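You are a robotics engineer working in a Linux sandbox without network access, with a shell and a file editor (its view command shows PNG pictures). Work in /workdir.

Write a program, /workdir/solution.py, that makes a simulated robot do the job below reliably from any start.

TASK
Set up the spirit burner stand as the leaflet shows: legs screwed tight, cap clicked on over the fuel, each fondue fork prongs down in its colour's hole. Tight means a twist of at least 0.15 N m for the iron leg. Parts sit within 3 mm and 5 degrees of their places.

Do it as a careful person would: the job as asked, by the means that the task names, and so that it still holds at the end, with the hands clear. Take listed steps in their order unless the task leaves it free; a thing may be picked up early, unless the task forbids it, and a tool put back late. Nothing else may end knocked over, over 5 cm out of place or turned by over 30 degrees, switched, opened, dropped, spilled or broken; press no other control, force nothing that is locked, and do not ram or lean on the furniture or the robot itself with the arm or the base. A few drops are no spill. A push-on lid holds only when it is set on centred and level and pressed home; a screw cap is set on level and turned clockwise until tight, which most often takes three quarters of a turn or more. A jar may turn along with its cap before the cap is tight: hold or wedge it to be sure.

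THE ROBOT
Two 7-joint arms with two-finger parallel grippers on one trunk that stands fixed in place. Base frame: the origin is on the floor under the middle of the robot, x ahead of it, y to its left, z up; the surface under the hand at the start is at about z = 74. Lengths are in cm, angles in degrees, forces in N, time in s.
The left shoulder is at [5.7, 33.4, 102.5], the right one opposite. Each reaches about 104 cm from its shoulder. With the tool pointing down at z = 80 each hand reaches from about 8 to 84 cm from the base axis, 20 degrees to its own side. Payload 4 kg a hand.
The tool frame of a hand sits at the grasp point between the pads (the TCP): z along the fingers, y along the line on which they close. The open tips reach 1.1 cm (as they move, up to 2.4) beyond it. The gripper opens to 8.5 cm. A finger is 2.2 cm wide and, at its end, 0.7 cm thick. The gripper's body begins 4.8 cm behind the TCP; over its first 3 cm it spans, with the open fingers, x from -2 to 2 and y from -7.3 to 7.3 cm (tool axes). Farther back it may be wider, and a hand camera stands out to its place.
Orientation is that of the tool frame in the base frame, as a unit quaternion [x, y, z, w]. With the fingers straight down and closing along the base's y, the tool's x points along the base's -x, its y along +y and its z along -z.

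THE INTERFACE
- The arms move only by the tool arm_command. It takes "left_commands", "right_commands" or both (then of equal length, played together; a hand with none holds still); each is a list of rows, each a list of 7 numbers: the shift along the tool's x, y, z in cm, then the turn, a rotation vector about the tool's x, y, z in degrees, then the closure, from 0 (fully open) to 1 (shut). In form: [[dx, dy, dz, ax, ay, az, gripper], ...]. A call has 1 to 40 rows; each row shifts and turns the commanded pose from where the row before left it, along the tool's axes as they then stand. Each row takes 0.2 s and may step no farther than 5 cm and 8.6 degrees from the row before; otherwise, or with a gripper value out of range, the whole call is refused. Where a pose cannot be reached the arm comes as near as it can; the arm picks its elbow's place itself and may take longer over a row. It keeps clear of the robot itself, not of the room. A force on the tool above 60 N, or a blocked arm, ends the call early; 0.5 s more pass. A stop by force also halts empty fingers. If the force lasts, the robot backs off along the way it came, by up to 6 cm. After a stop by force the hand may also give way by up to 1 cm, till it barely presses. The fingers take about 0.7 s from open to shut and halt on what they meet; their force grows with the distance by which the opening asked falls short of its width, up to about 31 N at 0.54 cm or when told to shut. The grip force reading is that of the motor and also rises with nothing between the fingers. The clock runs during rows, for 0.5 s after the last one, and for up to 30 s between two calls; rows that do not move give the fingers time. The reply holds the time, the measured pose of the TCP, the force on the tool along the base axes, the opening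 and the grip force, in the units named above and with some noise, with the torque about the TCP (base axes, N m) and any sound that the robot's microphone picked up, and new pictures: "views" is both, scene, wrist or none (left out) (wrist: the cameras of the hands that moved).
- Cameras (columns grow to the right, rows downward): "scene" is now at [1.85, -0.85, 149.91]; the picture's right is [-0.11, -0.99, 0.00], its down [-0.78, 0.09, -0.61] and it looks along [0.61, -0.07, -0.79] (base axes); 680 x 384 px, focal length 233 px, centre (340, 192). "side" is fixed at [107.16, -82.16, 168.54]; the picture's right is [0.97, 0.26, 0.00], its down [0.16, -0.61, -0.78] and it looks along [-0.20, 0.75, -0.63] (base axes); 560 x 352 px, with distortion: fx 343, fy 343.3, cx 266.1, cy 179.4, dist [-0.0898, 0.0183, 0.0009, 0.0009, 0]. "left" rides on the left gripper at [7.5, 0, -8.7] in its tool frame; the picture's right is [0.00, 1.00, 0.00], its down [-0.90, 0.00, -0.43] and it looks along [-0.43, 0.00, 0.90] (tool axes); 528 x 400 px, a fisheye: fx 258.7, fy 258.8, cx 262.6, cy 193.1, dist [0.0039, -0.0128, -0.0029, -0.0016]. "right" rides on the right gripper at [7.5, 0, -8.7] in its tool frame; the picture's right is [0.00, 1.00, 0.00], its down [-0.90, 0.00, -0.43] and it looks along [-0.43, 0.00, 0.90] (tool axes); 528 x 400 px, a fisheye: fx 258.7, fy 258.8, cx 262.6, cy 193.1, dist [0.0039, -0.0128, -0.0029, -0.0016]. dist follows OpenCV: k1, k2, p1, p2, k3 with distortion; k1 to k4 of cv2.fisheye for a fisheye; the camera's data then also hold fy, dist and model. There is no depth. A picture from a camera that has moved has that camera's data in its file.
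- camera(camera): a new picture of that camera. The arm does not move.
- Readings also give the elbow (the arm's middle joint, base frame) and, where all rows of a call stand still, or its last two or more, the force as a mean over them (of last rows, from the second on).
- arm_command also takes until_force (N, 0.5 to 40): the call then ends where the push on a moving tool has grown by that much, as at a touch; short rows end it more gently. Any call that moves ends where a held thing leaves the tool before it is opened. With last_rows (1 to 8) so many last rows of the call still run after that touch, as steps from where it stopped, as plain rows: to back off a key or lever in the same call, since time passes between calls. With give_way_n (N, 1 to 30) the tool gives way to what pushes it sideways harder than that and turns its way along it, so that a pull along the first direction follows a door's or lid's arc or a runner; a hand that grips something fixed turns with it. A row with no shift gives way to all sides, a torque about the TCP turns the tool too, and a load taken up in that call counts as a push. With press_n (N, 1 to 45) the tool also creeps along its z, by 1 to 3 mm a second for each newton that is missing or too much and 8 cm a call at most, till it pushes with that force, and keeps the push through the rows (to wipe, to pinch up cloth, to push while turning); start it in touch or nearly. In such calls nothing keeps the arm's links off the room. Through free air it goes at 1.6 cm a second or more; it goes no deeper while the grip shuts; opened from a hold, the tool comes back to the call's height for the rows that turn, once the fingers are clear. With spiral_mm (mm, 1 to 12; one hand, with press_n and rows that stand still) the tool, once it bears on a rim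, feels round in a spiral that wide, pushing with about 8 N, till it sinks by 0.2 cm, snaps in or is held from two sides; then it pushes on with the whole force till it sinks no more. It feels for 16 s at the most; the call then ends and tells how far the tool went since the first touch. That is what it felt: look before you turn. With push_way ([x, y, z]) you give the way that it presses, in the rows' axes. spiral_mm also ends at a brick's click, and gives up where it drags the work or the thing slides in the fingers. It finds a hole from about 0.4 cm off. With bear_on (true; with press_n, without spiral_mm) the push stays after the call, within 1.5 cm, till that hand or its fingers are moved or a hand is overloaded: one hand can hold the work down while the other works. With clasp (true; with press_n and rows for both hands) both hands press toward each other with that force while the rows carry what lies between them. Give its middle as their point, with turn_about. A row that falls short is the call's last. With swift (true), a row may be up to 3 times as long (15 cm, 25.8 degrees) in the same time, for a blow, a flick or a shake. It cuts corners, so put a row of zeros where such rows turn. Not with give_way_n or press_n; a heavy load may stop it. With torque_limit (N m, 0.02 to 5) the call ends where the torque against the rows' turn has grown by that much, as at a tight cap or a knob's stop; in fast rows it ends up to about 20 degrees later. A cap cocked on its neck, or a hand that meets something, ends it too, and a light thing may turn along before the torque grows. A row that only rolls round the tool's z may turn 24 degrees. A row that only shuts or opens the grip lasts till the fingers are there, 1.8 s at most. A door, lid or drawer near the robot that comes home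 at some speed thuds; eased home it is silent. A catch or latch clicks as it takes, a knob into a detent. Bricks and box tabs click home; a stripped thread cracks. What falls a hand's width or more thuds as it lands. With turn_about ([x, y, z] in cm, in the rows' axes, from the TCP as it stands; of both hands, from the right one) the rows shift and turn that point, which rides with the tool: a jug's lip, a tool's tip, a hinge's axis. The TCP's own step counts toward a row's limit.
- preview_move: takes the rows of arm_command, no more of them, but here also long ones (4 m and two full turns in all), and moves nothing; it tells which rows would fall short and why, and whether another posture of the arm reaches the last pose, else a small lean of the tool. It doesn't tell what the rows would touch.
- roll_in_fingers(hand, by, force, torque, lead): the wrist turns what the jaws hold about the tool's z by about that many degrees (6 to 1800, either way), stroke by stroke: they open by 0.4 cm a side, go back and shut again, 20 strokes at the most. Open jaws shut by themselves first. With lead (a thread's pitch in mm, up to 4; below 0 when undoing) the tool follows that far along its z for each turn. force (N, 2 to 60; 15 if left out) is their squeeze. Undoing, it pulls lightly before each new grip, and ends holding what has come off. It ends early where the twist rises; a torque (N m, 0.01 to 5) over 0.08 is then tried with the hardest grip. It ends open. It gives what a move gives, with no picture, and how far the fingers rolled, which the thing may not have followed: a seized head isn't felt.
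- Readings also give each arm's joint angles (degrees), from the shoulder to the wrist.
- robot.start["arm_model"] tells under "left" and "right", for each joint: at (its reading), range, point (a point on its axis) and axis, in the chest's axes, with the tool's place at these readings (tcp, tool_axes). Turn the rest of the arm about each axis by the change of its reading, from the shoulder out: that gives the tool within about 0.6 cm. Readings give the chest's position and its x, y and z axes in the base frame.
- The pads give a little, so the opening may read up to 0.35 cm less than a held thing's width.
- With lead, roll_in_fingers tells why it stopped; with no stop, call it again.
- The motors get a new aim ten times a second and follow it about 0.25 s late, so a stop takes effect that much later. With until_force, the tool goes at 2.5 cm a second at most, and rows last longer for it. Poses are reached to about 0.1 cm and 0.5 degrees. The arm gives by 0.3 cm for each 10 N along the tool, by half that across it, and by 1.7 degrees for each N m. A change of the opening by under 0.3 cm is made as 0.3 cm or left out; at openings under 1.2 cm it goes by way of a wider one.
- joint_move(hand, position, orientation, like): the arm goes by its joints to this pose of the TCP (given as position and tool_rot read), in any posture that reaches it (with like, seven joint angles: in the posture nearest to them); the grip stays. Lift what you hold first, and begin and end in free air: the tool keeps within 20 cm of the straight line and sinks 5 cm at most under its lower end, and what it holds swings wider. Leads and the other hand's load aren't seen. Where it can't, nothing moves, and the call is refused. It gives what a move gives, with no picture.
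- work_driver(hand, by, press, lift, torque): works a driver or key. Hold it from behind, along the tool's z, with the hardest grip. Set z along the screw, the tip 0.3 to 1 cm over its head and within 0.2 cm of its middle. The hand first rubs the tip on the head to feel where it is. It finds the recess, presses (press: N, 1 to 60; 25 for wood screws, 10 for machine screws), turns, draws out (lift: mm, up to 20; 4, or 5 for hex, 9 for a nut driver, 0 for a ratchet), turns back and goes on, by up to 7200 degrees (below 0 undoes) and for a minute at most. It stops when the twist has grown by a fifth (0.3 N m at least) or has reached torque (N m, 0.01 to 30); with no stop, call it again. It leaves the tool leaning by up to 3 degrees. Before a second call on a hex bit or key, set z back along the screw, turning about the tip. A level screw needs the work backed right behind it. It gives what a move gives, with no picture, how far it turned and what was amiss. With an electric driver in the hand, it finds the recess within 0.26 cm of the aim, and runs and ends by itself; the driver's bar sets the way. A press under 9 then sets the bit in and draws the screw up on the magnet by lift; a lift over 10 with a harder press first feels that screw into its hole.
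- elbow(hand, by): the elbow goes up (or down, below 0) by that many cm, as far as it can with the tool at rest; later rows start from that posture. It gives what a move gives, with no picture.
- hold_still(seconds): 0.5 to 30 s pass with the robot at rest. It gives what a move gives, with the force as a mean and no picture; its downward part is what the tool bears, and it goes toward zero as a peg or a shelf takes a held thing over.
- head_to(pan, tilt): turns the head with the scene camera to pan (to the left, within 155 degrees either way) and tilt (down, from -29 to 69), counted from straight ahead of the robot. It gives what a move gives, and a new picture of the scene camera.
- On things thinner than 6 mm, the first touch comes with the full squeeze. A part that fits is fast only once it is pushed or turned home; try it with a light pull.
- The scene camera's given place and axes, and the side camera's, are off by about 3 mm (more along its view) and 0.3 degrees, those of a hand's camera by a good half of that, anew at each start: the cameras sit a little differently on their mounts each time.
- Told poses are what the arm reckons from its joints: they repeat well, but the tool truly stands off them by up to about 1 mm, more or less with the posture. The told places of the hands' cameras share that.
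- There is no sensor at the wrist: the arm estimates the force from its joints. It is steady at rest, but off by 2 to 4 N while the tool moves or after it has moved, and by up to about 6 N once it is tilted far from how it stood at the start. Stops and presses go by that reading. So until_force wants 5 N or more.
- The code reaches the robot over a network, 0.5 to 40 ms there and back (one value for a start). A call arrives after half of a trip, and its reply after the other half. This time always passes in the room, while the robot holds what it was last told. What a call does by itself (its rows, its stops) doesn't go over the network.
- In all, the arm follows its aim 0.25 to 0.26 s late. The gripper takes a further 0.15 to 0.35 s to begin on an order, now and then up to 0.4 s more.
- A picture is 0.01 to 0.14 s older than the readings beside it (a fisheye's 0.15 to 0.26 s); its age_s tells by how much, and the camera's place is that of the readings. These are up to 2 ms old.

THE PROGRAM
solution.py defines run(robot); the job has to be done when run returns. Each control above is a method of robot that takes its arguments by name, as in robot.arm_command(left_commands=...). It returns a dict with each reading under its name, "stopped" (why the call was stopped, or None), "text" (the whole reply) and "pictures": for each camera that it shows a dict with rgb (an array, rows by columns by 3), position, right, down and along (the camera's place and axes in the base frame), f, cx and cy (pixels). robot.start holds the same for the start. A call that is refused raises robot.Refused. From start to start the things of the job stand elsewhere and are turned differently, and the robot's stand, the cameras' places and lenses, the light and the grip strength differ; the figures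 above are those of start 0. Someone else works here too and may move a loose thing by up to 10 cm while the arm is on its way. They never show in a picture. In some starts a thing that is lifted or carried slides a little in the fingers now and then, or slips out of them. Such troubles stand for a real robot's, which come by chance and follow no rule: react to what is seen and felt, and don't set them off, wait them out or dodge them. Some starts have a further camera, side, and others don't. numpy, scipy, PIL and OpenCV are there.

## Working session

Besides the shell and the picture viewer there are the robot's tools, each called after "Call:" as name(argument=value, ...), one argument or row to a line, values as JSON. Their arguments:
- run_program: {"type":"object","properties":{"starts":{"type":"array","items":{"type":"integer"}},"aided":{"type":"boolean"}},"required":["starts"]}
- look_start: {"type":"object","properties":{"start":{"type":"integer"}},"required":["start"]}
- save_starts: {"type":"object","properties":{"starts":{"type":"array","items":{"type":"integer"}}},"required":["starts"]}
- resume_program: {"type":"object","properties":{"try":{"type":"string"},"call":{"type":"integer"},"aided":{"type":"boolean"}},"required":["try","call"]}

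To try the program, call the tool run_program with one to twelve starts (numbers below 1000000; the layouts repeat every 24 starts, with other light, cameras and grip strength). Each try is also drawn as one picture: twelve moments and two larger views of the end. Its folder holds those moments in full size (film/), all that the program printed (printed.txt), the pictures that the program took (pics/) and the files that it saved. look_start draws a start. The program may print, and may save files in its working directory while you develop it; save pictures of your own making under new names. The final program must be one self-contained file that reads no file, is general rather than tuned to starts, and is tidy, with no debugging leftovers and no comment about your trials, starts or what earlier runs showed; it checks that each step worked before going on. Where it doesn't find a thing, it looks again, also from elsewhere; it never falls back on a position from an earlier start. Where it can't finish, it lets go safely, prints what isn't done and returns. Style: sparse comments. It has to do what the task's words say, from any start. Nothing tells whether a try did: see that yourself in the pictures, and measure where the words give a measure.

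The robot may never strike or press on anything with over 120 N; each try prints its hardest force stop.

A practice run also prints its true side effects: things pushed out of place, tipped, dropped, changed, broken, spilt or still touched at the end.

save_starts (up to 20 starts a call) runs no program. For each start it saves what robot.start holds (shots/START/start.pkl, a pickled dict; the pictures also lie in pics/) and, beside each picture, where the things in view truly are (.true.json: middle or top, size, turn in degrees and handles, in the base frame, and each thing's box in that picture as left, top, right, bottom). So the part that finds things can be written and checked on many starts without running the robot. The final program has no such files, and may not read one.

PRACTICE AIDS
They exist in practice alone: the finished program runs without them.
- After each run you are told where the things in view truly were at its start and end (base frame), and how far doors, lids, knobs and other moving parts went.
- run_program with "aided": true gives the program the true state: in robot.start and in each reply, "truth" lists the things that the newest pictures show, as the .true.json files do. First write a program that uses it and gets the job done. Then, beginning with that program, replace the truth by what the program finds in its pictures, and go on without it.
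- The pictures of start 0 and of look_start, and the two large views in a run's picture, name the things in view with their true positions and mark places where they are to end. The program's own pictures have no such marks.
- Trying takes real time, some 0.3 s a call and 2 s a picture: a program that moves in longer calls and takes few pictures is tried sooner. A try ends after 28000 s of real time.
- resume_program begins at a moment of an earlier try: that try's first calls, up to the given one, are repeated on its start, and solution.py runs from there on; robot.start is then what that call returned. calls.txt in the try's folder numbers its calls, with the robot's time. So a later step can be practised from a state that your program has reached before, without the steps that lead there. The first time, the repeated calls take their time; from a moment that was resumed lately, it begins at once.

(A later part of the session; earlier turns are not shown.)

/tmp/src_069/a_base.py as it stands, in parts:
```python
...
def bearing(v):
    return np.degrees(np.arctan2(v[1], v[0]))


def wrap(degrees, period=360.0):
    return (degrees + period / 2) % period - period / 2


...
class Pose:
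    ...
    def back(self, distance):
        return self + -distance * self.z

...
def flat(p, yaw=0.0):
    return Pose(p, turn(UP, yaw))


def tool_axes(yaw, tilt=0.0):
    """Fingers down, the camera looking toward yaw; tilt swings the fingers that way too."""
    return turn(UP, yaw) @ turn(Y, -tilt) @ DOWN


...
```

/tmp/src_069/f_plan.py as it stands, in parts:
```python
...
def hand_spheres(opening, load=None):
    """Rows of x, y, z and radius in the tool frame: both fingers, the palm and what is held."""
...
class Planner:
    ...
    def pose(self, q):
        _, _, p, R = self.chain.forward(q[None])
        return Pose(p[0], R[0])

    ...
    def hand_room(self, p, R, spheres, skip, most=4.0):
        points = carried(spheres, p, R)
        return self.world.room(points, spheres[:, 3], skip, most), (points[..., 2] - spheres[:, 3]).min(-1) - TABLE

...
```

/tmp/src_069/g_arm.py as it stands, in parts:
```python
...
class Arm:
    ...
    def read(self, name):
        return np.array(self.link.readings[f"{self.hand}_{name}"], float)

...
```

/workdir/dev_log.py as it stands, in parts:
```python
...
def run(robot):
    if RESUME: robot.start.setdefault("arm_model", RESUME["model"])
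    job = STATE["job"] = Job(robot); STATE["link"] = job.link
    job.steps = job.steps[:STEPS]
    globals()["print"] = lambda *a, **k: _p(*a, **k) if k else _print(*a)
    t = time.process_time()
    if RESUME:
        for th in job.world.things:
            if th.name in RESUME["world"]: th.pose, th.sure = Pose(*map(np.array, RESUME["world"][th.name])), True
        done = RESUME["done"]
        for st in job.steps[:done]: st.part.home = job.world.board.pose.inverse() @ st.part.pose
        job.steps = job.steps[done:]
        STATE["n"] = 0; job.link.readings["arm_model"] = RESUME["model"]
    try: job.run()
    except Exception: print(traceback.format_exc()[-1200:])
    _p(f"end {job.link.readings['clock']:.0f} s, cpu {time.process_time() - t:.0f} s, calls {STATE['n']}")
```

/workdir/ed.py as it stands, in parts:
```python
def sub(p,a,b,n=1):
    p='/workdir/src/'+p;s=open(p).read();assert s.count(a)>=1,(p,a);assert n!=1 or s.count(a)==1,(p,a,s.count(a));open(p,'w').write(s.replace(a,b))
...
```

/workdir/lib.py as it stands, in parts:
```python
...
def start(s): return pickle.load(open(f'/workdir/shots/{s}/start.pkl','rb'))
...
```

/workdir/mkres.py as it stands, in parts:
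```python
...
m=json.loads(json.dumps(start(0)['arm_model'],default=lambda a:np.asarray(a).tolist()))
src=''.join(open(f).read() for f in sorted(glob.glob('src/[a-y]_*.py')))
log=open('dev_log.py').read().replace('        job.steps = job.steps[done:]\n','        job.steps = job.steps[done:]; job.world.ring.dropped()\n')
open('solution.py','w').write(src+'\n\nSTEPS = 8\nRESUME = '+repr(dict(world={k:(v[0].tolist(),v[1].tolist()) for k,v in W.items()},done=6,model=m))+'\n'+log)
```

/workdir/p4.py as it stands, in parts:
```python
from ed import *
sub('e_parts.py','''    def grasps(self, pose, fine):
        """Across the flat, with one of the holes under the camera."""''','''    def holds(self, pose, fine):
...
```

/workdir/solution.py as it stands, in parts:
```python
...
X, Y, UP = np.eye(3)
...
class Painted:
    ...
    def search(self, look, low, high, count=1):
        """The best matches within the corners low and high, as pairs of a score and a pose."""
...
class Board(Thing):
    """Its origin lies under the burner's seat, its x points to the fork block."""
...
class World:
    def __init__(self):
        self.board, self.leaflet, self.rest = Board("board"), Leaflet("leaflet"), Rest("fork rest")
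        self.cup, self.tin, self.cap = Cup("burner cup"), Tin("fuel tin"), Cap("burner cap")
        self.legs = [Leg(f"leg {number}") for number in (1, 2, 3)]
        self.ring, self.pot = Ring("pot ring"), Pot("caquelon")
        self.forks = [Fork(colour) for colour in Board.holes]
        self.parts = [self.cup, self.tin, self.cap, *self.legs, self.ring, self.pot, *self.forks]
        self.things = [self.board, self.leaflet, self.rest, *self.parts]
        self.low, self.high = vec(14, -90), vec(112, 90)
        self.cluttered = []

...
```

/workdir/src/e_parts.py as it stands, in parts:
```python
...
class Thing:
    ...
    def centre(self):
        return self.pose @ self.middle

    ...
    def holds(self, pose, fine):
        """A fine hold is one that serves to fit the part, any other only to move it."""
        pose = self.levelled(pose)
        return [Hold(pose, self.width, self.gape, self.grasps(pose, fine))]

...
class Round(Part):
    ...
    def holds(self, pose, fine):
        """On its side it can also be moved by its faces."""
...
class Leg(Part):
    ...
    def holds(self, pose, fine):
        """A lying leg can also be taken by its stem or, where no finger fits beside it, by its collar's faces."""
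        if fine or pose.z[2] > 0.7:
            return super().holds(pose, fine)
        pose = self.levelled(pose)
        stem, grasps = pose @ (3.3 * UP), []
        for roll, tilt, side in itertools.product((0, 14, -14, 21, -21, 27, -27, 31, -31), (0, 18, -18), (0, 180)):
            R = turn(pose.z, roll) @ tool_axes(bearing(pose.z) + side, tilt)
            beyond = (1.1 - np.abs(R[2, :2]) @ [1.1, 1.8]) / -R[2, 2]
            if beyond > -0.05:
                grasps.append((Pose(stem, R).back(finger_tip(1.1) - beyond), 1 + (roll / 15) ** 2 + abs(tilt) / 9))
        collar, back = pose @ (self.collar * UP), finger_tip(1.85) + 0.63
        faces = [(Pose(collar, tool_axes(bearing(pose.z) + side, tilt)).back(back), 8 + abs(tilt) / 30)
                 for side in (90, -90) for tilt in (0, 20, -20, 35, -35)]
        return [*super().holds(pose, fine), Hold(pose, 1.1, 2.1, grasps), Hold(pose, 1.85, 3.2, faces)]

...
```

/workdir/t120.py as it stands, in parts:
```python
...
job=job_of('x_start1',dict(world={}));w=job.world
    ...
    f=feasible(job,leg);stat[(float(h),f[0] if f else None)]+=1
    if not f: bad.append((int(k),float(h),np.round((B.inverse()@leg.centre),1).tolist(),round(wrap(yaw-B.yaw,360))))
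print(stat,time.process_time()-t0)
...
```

```bash
cd /workdir && sed -n 75,135p src/f_plan.py; cat >> t120.py <<'EOF'
EOF
python - <<'EOF'
s=open('/workdir/t120.py').read()
s=s.replace("round(wrap(yaw-B.yaw,360))))","round(wrap(yaw-B.yaw,360)),np.round(leg.centre[:2]).tolist(),[[round(float(job.arms[0].planner.hand_room((leg.pose@g).p[None],(leg.pose@g).R[None],hand_spheres(H.gape),[leg])[0][0]),1) for g in H.grips] for H in leg.holds(leg.pose,False)[2:]]))")
open('/workdir/t120.py','w').write(s)
EOF
python t120.py
```

```text
        return self.world.room(points, spheres[:, 3], skip, most), (points[..., 2] - spheres[:, 3]).min(-1) - TABLE

    def postures(self, runs, hands, others, near, skip=()):
        """The cost and the first joint angles of the best posture that lasts through each run of poses.

        Hands gives, for each pose of a run, the hand's spheres and the room that they need.
        """
        p, R = (np.array([[getattr(pose, key) for pose in run] for run in runs]) for key in "pR")
        cost, best = np.full(len(runs), np.inf), np.zeros((len(runs), 7))
        span = norm(p + R @ self.chain.wrist_in_tool - self.chain.points[1])
        live = np.flatnonzero(((span > 25) & (span < 72.7)).all(1))
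        tight = np.zeros(len(runs))
        for i, (spheres, need) in enumerate(hands):
            gap, height = self.hand_room(p[live, i], R[live, i], spheres, skip)
            tight[live] = np.maximum(tight[live], 0.6 / (0.3 + np.maximum(gap - need, 0)))
            live = live[(gap >= need) & (height > -0.05)]
        for swivel, flip in itertools.product(SWIVELS if len(live) else (), (False, True)):
            q, exact = self.chain.inverse(p[live].reshape(-1, 3), R[live].reshape(-1, 3, 3), swivel, flip)
            q, exact = q.reshape(len(live), -1, 7), exact.reshape(len(live), -1).all(1)
            margin, bend = self.chain.margin(q).min((1, 2)), np.abs(q[..., 5]).min(1)
            good = np.flatnonzero(exact & (margin > 3) & (bend > 12) & (np.ptp(q, axis=1).max(1) < 45))
            if not len(good):
                continue
            gap = self.arm_room(q[good].reshape(-1, 7), others)[0].reshape(len(good), -1).min(1)
            price = (12 / margin[good] + 12 / bend[good] + abs(swivel + 30) / 60 + 0.4 * flip + tight[live[good]]
                     + joint_distance(q[good, 0], near) / 200 + np.where(gap > 0.5, 1 / (0.5 + np.abs(gap)), np.inf))
            better = price < cost[live[good]]
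            cost[live[good[better]]], best[live[good[better]]] = price[better], q[good[better], 0]
        return cost, best


class Roadmap:
    """Ways between two postures, through postures around them; each link is checked when first needed."""

    def __init__(self, planner, start, goal, opening, load, others):
        self.planner, self.spheres, self.load, self.others = planner, hand_spheres(opening, load), load, others
        self.nodes, self.known = np.array([start, goal]), {}
        self.at_ends, self.ends = self.measures(self.nodes)
        self.wanted = vec(10, 1, 3 if load else 9, self.at_ends[:, 3].min() - 6)

    def measures(self, q):
        """The hand's and the arm's room, the height over the table and how level the load is; the tool's place."""
        arm_gap, p, R = self.planner.arm_room(q, self.others)
        gap, height = self.planner.hand_room(p, R, self.spheres, [self.load.part] if self.load else [], 10.0)
        lean = np.zeros(len(q))
        if self.load and isinstance(self.load.part, (Round, Ring, Pot)):
            lean = np.degrees(np.arccos(np.clip((R @ self.load.in_tool.z)[:, 2], -1, 1)))
        return np.c_[gap, arm_gap, height, -lean], p

    def room(self, q):
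        """The hand's room in each posture, 0 in a bad one; less is asked near the ends."""
        found, p = self.measures(q)
        away = norm(p[:, None] - self.ends)[..., None]
        ramps = self.at_ends + vec(-0.3, -0.3, -0.3, 99) + vec(0.12, 0.05, 0.3, 0) * away
        enough = found >= np.minimum(self.wanted, ramps.min(1))
        return np.where(enough[:, 0], 10, found[:, 0]) * enough[:, 1:].all(1)

    def add(self, p, R, swivel, flip):
        chain = self.planner.chain
        q, exact = chain.inverse(p, R, swivel, flip)
        q = q[exact & (chain.margin(q).min(1) > 3) & (np.abs(q[:, 5]) > 8) & (np.abs(p[:, 1]) < 64)]
Counter({(3.25, 0): 56, (1.25, 1): 30, (3.25, 1): 28, (1.25, 2): 27, (1.25, 0): 25, (1.25, None): 17, (3.25, 2): 13, (3.25, None): 4}) 13.825749495
(2, 1.25, [-12.4, 0.9, 1.2], -107, [75.0, 7.0], [[1.1, 1.5, -1.6, 1.9, -1.7, 0.4, -1.0, 1.5, -2.3, 1.9]])
(2, 1.25, [13.7, 10.8, 1.2], -178, [78.0, -9.0], [[0.1, 0.5, -1.3, 0.8, -2.5, 0.1, -1.3, 0.5, -2.5, 0.8]])
(1, 3.25, [0.9, 7.8, 3.2], -4, [68.0, 7.0], [[-1.4, -1.4, 0.1, -1.4, 0.4, -1.4, 0.1, -1.4, 0.4, -1.4]])
(1, 1.25, [6.0, 11.0, 1.2], 3, [71.0, -1.0], [[0.4, 0.0, 0.8, -0.1, 1.2, 0.4, 0.8, 0.0, 1.2, -0.1]])
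(2, 1.25, [-11.0, -9.3, 1.2], -84, [76.0, -4.0], [[-0.0, 0.4, -0.4, 0.8, -0.6, -0.0, -0.4, 0.4, -0.6, 0.8]])
(2, 1.25, [18.7, -2.2, 1.2], -90, [79.0, 7.0], [[0.1, -1.8, 0.5, -2.9, 0.9, 0.1, 0.5, -1.8, 0.9, -2.9]])
(2, 1.25, [-11.3, 2.8, 1.2], 88, [65.0, -8.0], [[0.1, -0.7, 0.6, -1.3, 0.9, 0.1, 0.6, -0.3, 0.9, -2.4]])
(1, 1.25, [18.7, 10.8, 1.2], 2, [80.0, -19.0], [[0.4, -1.0, 0.8, -1.6, 1.1, 0.4, 0.8, -1.0, 1.1, -1.6]])
(1, 1.25, [18.9, -4.7, 1.2], -96, [85.0, -2.0], [[-0.0, -1.3, 0.5, -2.5, 0.8, -0.0, 0.5, -1.3, 0.8, -2.5]])
(1, 1.25, [-11.5, 6.3, 1.2], 86, [72.0, -16.0], [[0.1, -2.5, 0.6, -2.8, 0.9, 0.1, 0.6, -0.2, 0.9, -2.0]])
(1, 3.25, [-3.2, -2.5, 3.2], 137, [70.0, -7.0], [[-0.1, -0.8, 0.3, -1.2, 0.6, -0.1, 0.3, -0.8, 0.6, -1.5]])
(0, 1.25, [8.0, -11.2, 1.2], -174, [75.0, 18.0], [[0.5, 0.1, 0.9, 0.0, 1.3, 0.5, 0.9, 0.1, 1.3, 0.0]])
(2, 1.25, [0.7, 11.1, 1.2], 4, [75.0, -6.0], [[0.5, -1.2, 0.9, -1.7, 1.2, 0.4, 0.9, -1.2, 1.2, -1.7]])
(2, 1.25, [-9.8, 10.6, 1.2], 7, [67.0, 13.0], [[0.2, -1.1, 0.6, -3.0, 0.9, 0.2, 0.6, 0.0, 0.9, -0.1]])
(1, 3.25, [-2.7, 7.5, 3.2], 93, [69.0, -14.0], [[-0.7, -2.0, 1.2, -1.9, 1.2, -0.7, 1.2, -2.0, 1.2, -1.9]])
(1, 1.25, [21.9, -6.7, 1.2], -39, [90.0, 3.0], [[2.1, 0.8, 3.2, -0.1, 3.5, 2.1, 3.2, 0.8, 2.4, -0.1]])
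(1, 3.25, [-0.8, 8.0, 3.2], 179, [63.0, 9.0], [[-1.4, 0.2, -1.4, 0.6, -1.5, -1.4, -1.4, 0.2, -1.5, 0.6]])
(1, 1.25, [18.8, 7.1, 1.2], -58, [79.0, 23.0], [[-0.4, -2.0, 0.3, -3.0, 0.6, -0.4, 0.3, -2.0, 0.6, -3.0]])
(1, 1.25, [-4.3, 10.8, 1.2], -179, [77.0, 10.0], [[0.2, 0.6, -0.9, 1.0, -1.7, 0.2, -0.9, 0.6, -1.7, 1.0]])
(1, 1.25, [15.3, 10.7, 1.2], 173, [78.0, -13.0], [[0.1, 0.5, -1.5, 0.8, -1.7, 0.1, -1.5, 0.5, -2.2, 0.8]])
(2, 1.25, [11.1, -11.0, 1.2], 3, [80.0, 4.0], [[0.2, 0.6, -1.4, 1.0, -2.6, 0.2, -1.4, 0.6, -2.6, 1.0]])
```

```bash
cd /workdir && python - <<'EOF'
from ed import *
sub('e_parts.py','''        faces = [(Pose(collar, tool_axes(bearing(pose.z) + side, tilt)).back(back), 8 + abs(tilt) / 30)
                 for side in (90, -90) for tilt in (0, 20, -20, 35, -35)]
''','''        faces = [(Pose(collar, tool_axes(bearing(pose.z) + side, tilt)) @ flat([aside, 0, -back]), 8 + 2 * abs(aside))
                 for side, tilt, aside in itertools.product((90, -90), range(-36, 37, 18), (0, 0.7, -0.7))]
''')
s=open('/workdir/t120.py').read()
s=s.replace("[[round(float(job.arms[0]","[max([round(float(job.arms[0]").replace("for g in H.grips] for H","for g in H.grips]) for H")
open('/workdir/t120.py','w').write(s)
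EOF
cat src/*.py | awk 'length>120'; python t120.py
```

```text
Counter({(3.25, 0): 56, (1.25, 2): 33, (1.25, 1): 30, (3.25, 1): 28, (1.25, 0): 25, (3.25, 2): 15, (1.25, None): 11, (3.25, None): 2}) 16.512276621999998
(2, 1.25, [-12.4, 0.9, 1.2], -107, [75.0, 7.0], [2.4])
(2, 1.25, [13.7, 10.8, 1.2], -178, [78.0, -9.0], [1.3])
(1, 3.25, [0.9, 7.8, 3.2], -4, [68.0, 7.0], [0.8])
(2, 1.25, [18.7, -2.2, 1.2], -90, [79.0, 7.0], [1.3])
(1, 1.25, [18.7, 10.8, 1.2], 2, [80.0, -19.0], [1.5])
(1, 1.25, [18.9, -4.7, 1.2], -96, [85.0, -2.0], [1.3])
(2, 1.25, [0.7, 11.1, 1.2], 4, [75.0, -6.0], [1.7])
(1, 3.25, [-2.7, 7.5, 3.2], 93, [69.0, -14.0], [1.3])
(1, 1.25, [21.9, -6.7, 1.2], -39, [90.0, 3.0], [3.6])
(1, 1.25, [18.8, 7.1, 1.2], -58, [79.0, 23.0], [0.9])
(1, 1.25, [-4.3, 10.8, 1.2], -179, [77.0, 10.0], [1.4])
(1, 1.25, [15.3, 10.7, 1.2], 173, [78.0, -13.0], [1.3])
(2, 1.25, [11.1, -11.0, 1.2], 3, [80.0, 4.0], [1.4])
```

```bash
cd /workdir && cat > mkres2.py <<'EOF'
from vw import *
B=flat([61.9,-3.3,74],-175)
W={'board':B,'burner cup':B@flat(2*UP),'fuel tin':B@flat(2.4*UP),'burner cap':B@flat(3.4*UP),'leg 1':B@flat(Board.studs[0]),'leg 2':B@flat(Board.studs[1])}
m=json.loads(json.dumps(start(0)['arm_model'],default=lambda a:np.asarray(a).tolist()))
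src=''.join(open(f).read() for f in sorted(glob.glob('src/[a-y]_*.py')))
log=open('dev_log.py').read()
open('solution.py','w').write(src+'\n\nSTEPS = 6\nRESUME = '+repr(dict(world={k:(v.p.tolist(),v.R.tolist()) for k,v in W.items()},done=5,model=m))+'\n'+log)
EOF
python mkres2.py
```

```text
(no output)
```

Call:
resume_program(
  try="070_start265",
  call=520,
)

```text
start 265: the program ran to its end; ended at 1268 s after 156 calls; force stops 0; side effects: none; picture: runs/072_start265/film.png
truly, at the start (base frame, cm): fondue board middle [58.1, -3.5, 77.5], turned -175.0 degrees; burner cup middle [50.7, 19.5, 75.2], turned 121.0 degrees; fuel tin middle [51.6, 28.1, 75.4], turned -75.0 degrees; pot ring middle [71.3, -48.3, 74.7], turned 60.0 degrees; small caquelon middle [40.2, -45.2, 77.4], turned -90.0 degrees; red dipping fork middle [68.8, 16.6, 76.1], turned 88.0 degrees; yellow dipping fork middle [68.9, 20.8, 76.1], turned 88.0 degrees; green dipping fork middle [69.1, 25.0, 76.1], turned 88.0 degrees; blue dipping fork middle [69.3, 29.2, 76.1], turned 88.0 degrees; iron leg middle [80.1, -8.4, 75.3], turned -12.0 degrees; iron leg middle [73.1, -30.0, 75.3], turned -171.0 degrees; iron leg middle [54.1, -51.4, 75.3], turned -11.0 degrees; burner cap middle [39.9, 30.7, 75.1], turned 67.0 degrees; leaflet middle [31.1, -9.5, 87.3], turned 90.0 degrees; fork rest middle [71.0, 22.8, 75.0], turned 88.0 degrees
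truly, at the end (base frame, cm): fondue board middle [58.1, -3.6, 77.5], turned -175.0 degrees; burner cup middle [61.9, -3.3, 77.2], turned 109.0 degrees; fuel tin middle [61.9, -3.2, 77.8], turned -84.0 degrees; pot ring middle [71.3, -48.3, 74.7], turned 60.0 degrees; small caquelon middle [40.2, -45.2, 77.4], turned -90.0 degrees; red dipping fork middle [68.8, 16.6, 76.1], turned 88.0 degrees; yellow dipping fork middle [68.9, 20.8, 76.1], turned 88.0 degrees; green dipping fork middle [69.1, 25.0, 76.1], turned 88.0 degrees; blue dipping fork middle [69.3, 29.2, 76.1], turned 88.0 degrees; iron leg middle [56.0, -0.5, 80.7], turned 44.0 degrees; iron leg middle [67.1, 0.4, 80.7], turned -89.0 degrees; iron leg middle [62.3, -9.7, 80.7], turned -69.0 degrees; burner cap middle [61.9, -3.3, 78.5], turned 25.0 degrees
end 1268 s, cpu 17 s, calls 156
```

```bash
cd /workdir && cat src/*.py > solution.py; cut -c1-170 runs/072_start265/log.txt | head -50
```

```text
[946s c8] leaflet 0.84 [41.29 -9.01] 0
[950s c10] leaflet 0.69 [41.25 -9.01] 0
[950s c10] survey unsure: [('leg 3', [58.0, -14.0]), ('pot ring', [72.0, -47.0]), ('caquelon', [41.0, -41.0]), ('red fork', [76.0, 17.0]), ('yellow fork', [76.0, 21.0]), 
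[959s c15]   locate pot ring True 1.00/154 at [ 71.26 -48.26  74.  ] by [-0.27 -1.   -0.  ] 59.9deg
[973s c20]   locate caquelon True 0.95/205 at [ 40.14 -41.85  80.  ] by [-0.5  -0.89 -0.  ] 1.1deg
[977s c23]   locate leg 3 True 0.69/138 at [ 57.15 -14.7   75.25] by [-0.9  -0.72 -0.  ] 2.1deg
[991s c28]   locate red fork True 0.93/137 at [75.22 16.37 76.1 ] by [-0.58 -0.74 -0.  ] 0.3deg
[1004s c35]   locate yellow fork True 0.90/153 at [75.43 20.49 76.1 ] by [-0.55 -0.85 -0.  ] 1.0deg
[1006s c38]   locate green fork True 0.84/153 at [75.61 24.71 76.1 ] by [-0.48 -0.8   0.  ] 0.3deg
[1011s c41]   locate blue fork True 0.87/139 at [75.78 28.91 76.1 ] by [-0.81 -0.82 -0.  ] 1.3deg
[1011s c41] grasp leg 3 right cost 14.0 tilt 36 to [ 50.   -18.    75.25]
[1023s c48]   locate leg 3 True 0.80/139 at [ 57.09 -14.59  75.25] by [-0.06  0.11 -0.  ] 0.1deg
[1026s c51]   locate leg 3 True 0.89/140 at [ 57.1  -14.59  75.25] by [ 0.01 -0.    0.  ] 0.0deg
[1030s c54]   locate leg 3 True 0.85/94 at [ 57.1  -14.6   75.25] by [ 0.   -0.01  0.  ] 0.1deg
[1034s c59]   grasped 1.79
[1038s c62]     fit leg 3 hand 0.24/88 [-0.01 -0.   -0.04] 0.0deg
[1038s c62]     fit leg 3 hand 1.00/81 [ 0.05 -0.17 -0.09] 4.6deg
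[1040s c65]     fit leg 3 hand 1.00/81 [ 0.   -0.   -0.01] 0.0deg
[1047s c71]   LOWERED leg 3 0.06 off [0.01 0.01] F [-2.7  1.1  2.3]
[1050s c75]   locate leg 3 True 0.86/139 at [ 54.62 -17.72  75.25] by [-0.08  0.28 -0.  ] 0.0deg
[1050s c75] grasp leg 3 right cost 7.3 tilt 25 to [ 61. -18.  74.]
[1063s c81]   locate leg 3 True 0.83/138 at [ 54.72 -17.75  75.25] by [ 0.1  -0.03  0.  ] 0.1deg
[1066s c84]   locate leg 3 True 0.82/127 at [ 54.7  -17.73  75.25] by [-0.02  0.02  0.  ] 0.0deg
[1069s c87]   locate leg 3 True 0.76/114 at [ 54.66 -17.76  75.25] by [-0.04 -0.03  0.  ] 0.1deg
[1074s c92]   grasped 2.59
[1077s c95]     fit leg 3 hand 0.67/89 [ 0.    0.01 -0.12] 0.0deg
[1077s c95]     fit leg 3 hand 0.81/85 [ 0.07  0.01 -0.18] 1.3deg
[1089s c101]     fit leg 3 hand 0.55/85 [-0.03 -0.   -0.01] 0.0deg
[1089s c101]     fit leg 3 hand 0.74/87 [-0.02 -0.16  0.08] 1.4deg
[1096s c107]   LOWERED leg 3 0.02 off [ 0.01 -0.05] F [-3.8 -0.4  3.7]
[1100s c111]   locate leg 3 True 0.86/133 at [ 60.91 -18.04  78.7 ] by [-0.09 -0.04  0.  ] 0.0deg
[1100s c111] grasp leg 3 right cost 2.4 tilt 0 to [56.1 -0.6 76. ]
[1107s c116]   locate leg 3 True 0.81/105 at [ 60.9  -18.01  78.7 ] by [-0.02  0.03  0.  ] 0.0deg
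[1110s c119]   locate leg 3 True 0.83/114 at [ 60.92 -18.02  78.7 ] by [ 0.02 -0.    0.  ] 0.0deg
[1114s c122]   locate leg 3 True 0.90/124 at [ 60.9  -17.99  78.7 ] by [-0.02  0.03  0.  ] 0.0deg
[1118s c127]   grasped 2.59
[1121s c130]     fit leg 3 hand 0.95/99 [-0.01 -0.   -0.07] 0.1deg
[1126s c135]     fit leg 3 hand 0.82/99 [-0.01 -0.    0.01] 0.0deg
[1126s c135]     fit leg 3 hand 0.81/99 [-0.05  0.03  0.08] 0.1deg
[1126s c135]     fit board aim 0.86/222 [-0.14  0.07 -0.  ] 0.3deg
[1130s c138]     fit leg 3 hand 0.91/99 [ 0.    0.01 -0.  ] 0.1deg
[1130s c138]     fit board aim 0.87/412 [-0.01 -0.   -0.  ] 0.0deg
[1136s c144]   LOWERED leg 3 0.41 off [-0.    0.04] F [-2.6 -0.3 -0.3]
[1137s c146]     fit leg 3 hand 0.86/99 [0.   0.01 0.  ] 0.1deg
[1203s c147]   roll [56.12, -0.5, 83.62] ['fingers rolled: 1010.0', 'strokes: 6']
[1256s c148]   stopped roll_in_fingers the twist at the wrist rose to the torque asked for
[1256s c148]   roll [56.02, -0.55, 83.52] ['fingers rolled: 399.0', 'strokes: 5', 'stopped: the twist at the wrist rose to the torque asked for']
[1259s c152]   locate leg 3 True 0.66/108 at [56.02 -0.52 80.7 ] by [-0.01  0.    0.  ] 0.0deg
[1259s c152] DONE leg 3 [ 5.54 -3.2   2.  ] -75.0 lean 0.0
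```

```bash
cd /workdir && cp -r src /tmp/src_072 && cat src/*.py > solution.py && python - <<'EOF'
import ast,re,collections
s=open('/workdir/solution.py').read();t=ast.parse(s)
names=[n.name for n in ast.walk(t) if isinstance(n,(ast.FunctionDef,ast.ClassDef))]
names+=[x.id for n in t.body if isinstance(n,ast.Assign) for tg in n.targets for x in ast.walk(tg) if isinstance(x,ast.Name)]
print([n for n in set(names) if len(re.findall(r'\b'+n+r'\b',s))<2])
print([l for l in s.split('\n') if re.search(r'\bopen\(|pickle|truth|\bstart \d|trial run|debug',l)])
print(len(s.split('\n')))
EOF
awk 'length>120' solution.py; grep -n "#" solution.py | cut -c1-150; head -20 solution.py; md5sum solution.py
```

```text
['__matmul__', '__add__', 'rays']
[]
2763
397:# Ranges of log(red / green), log(blue / green) and log brightness, all relative to the table top.
1112:            # A seam in the table passes for a shaft, but not for prongs.
1258:            # Until it is found, the leaflet may stand anywhere.
1882:        # The gleam along the handle passes for an edge.
2109:                # Its place is known only roughly.
2200:            # The fingers would hide its handle.
2203:            # Across the picture it shows whichever way it points.
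2467:        # Seen along their row, the forks hide each other.
2634:                # The top of the stud may have pushed it up in the fingers.
2641:                # A leg is not drawn back: if it has caught the thread, it would lift the board.
"""Sets up the spirit burner stand: cup, fuel, cap, legs, pot ring, caquelon, forks."""
import copy
import itertools
import re

import cv2
import numpy as np
from scipy import ndimage
from scipy.sparse.csgraph import dijkstra
from scipy.spatial.transform import Rotation

X, Y, UP = np.eye(3)
DOWN = np.diag([-1.0, 1.0, -1.0])
HANDS = ("left", "right")
TABLE = 74.0


def vec(*values):
    return np.array(values, float)

140b559b9ccb3a7621598f7f08d29f65  solution.py
```

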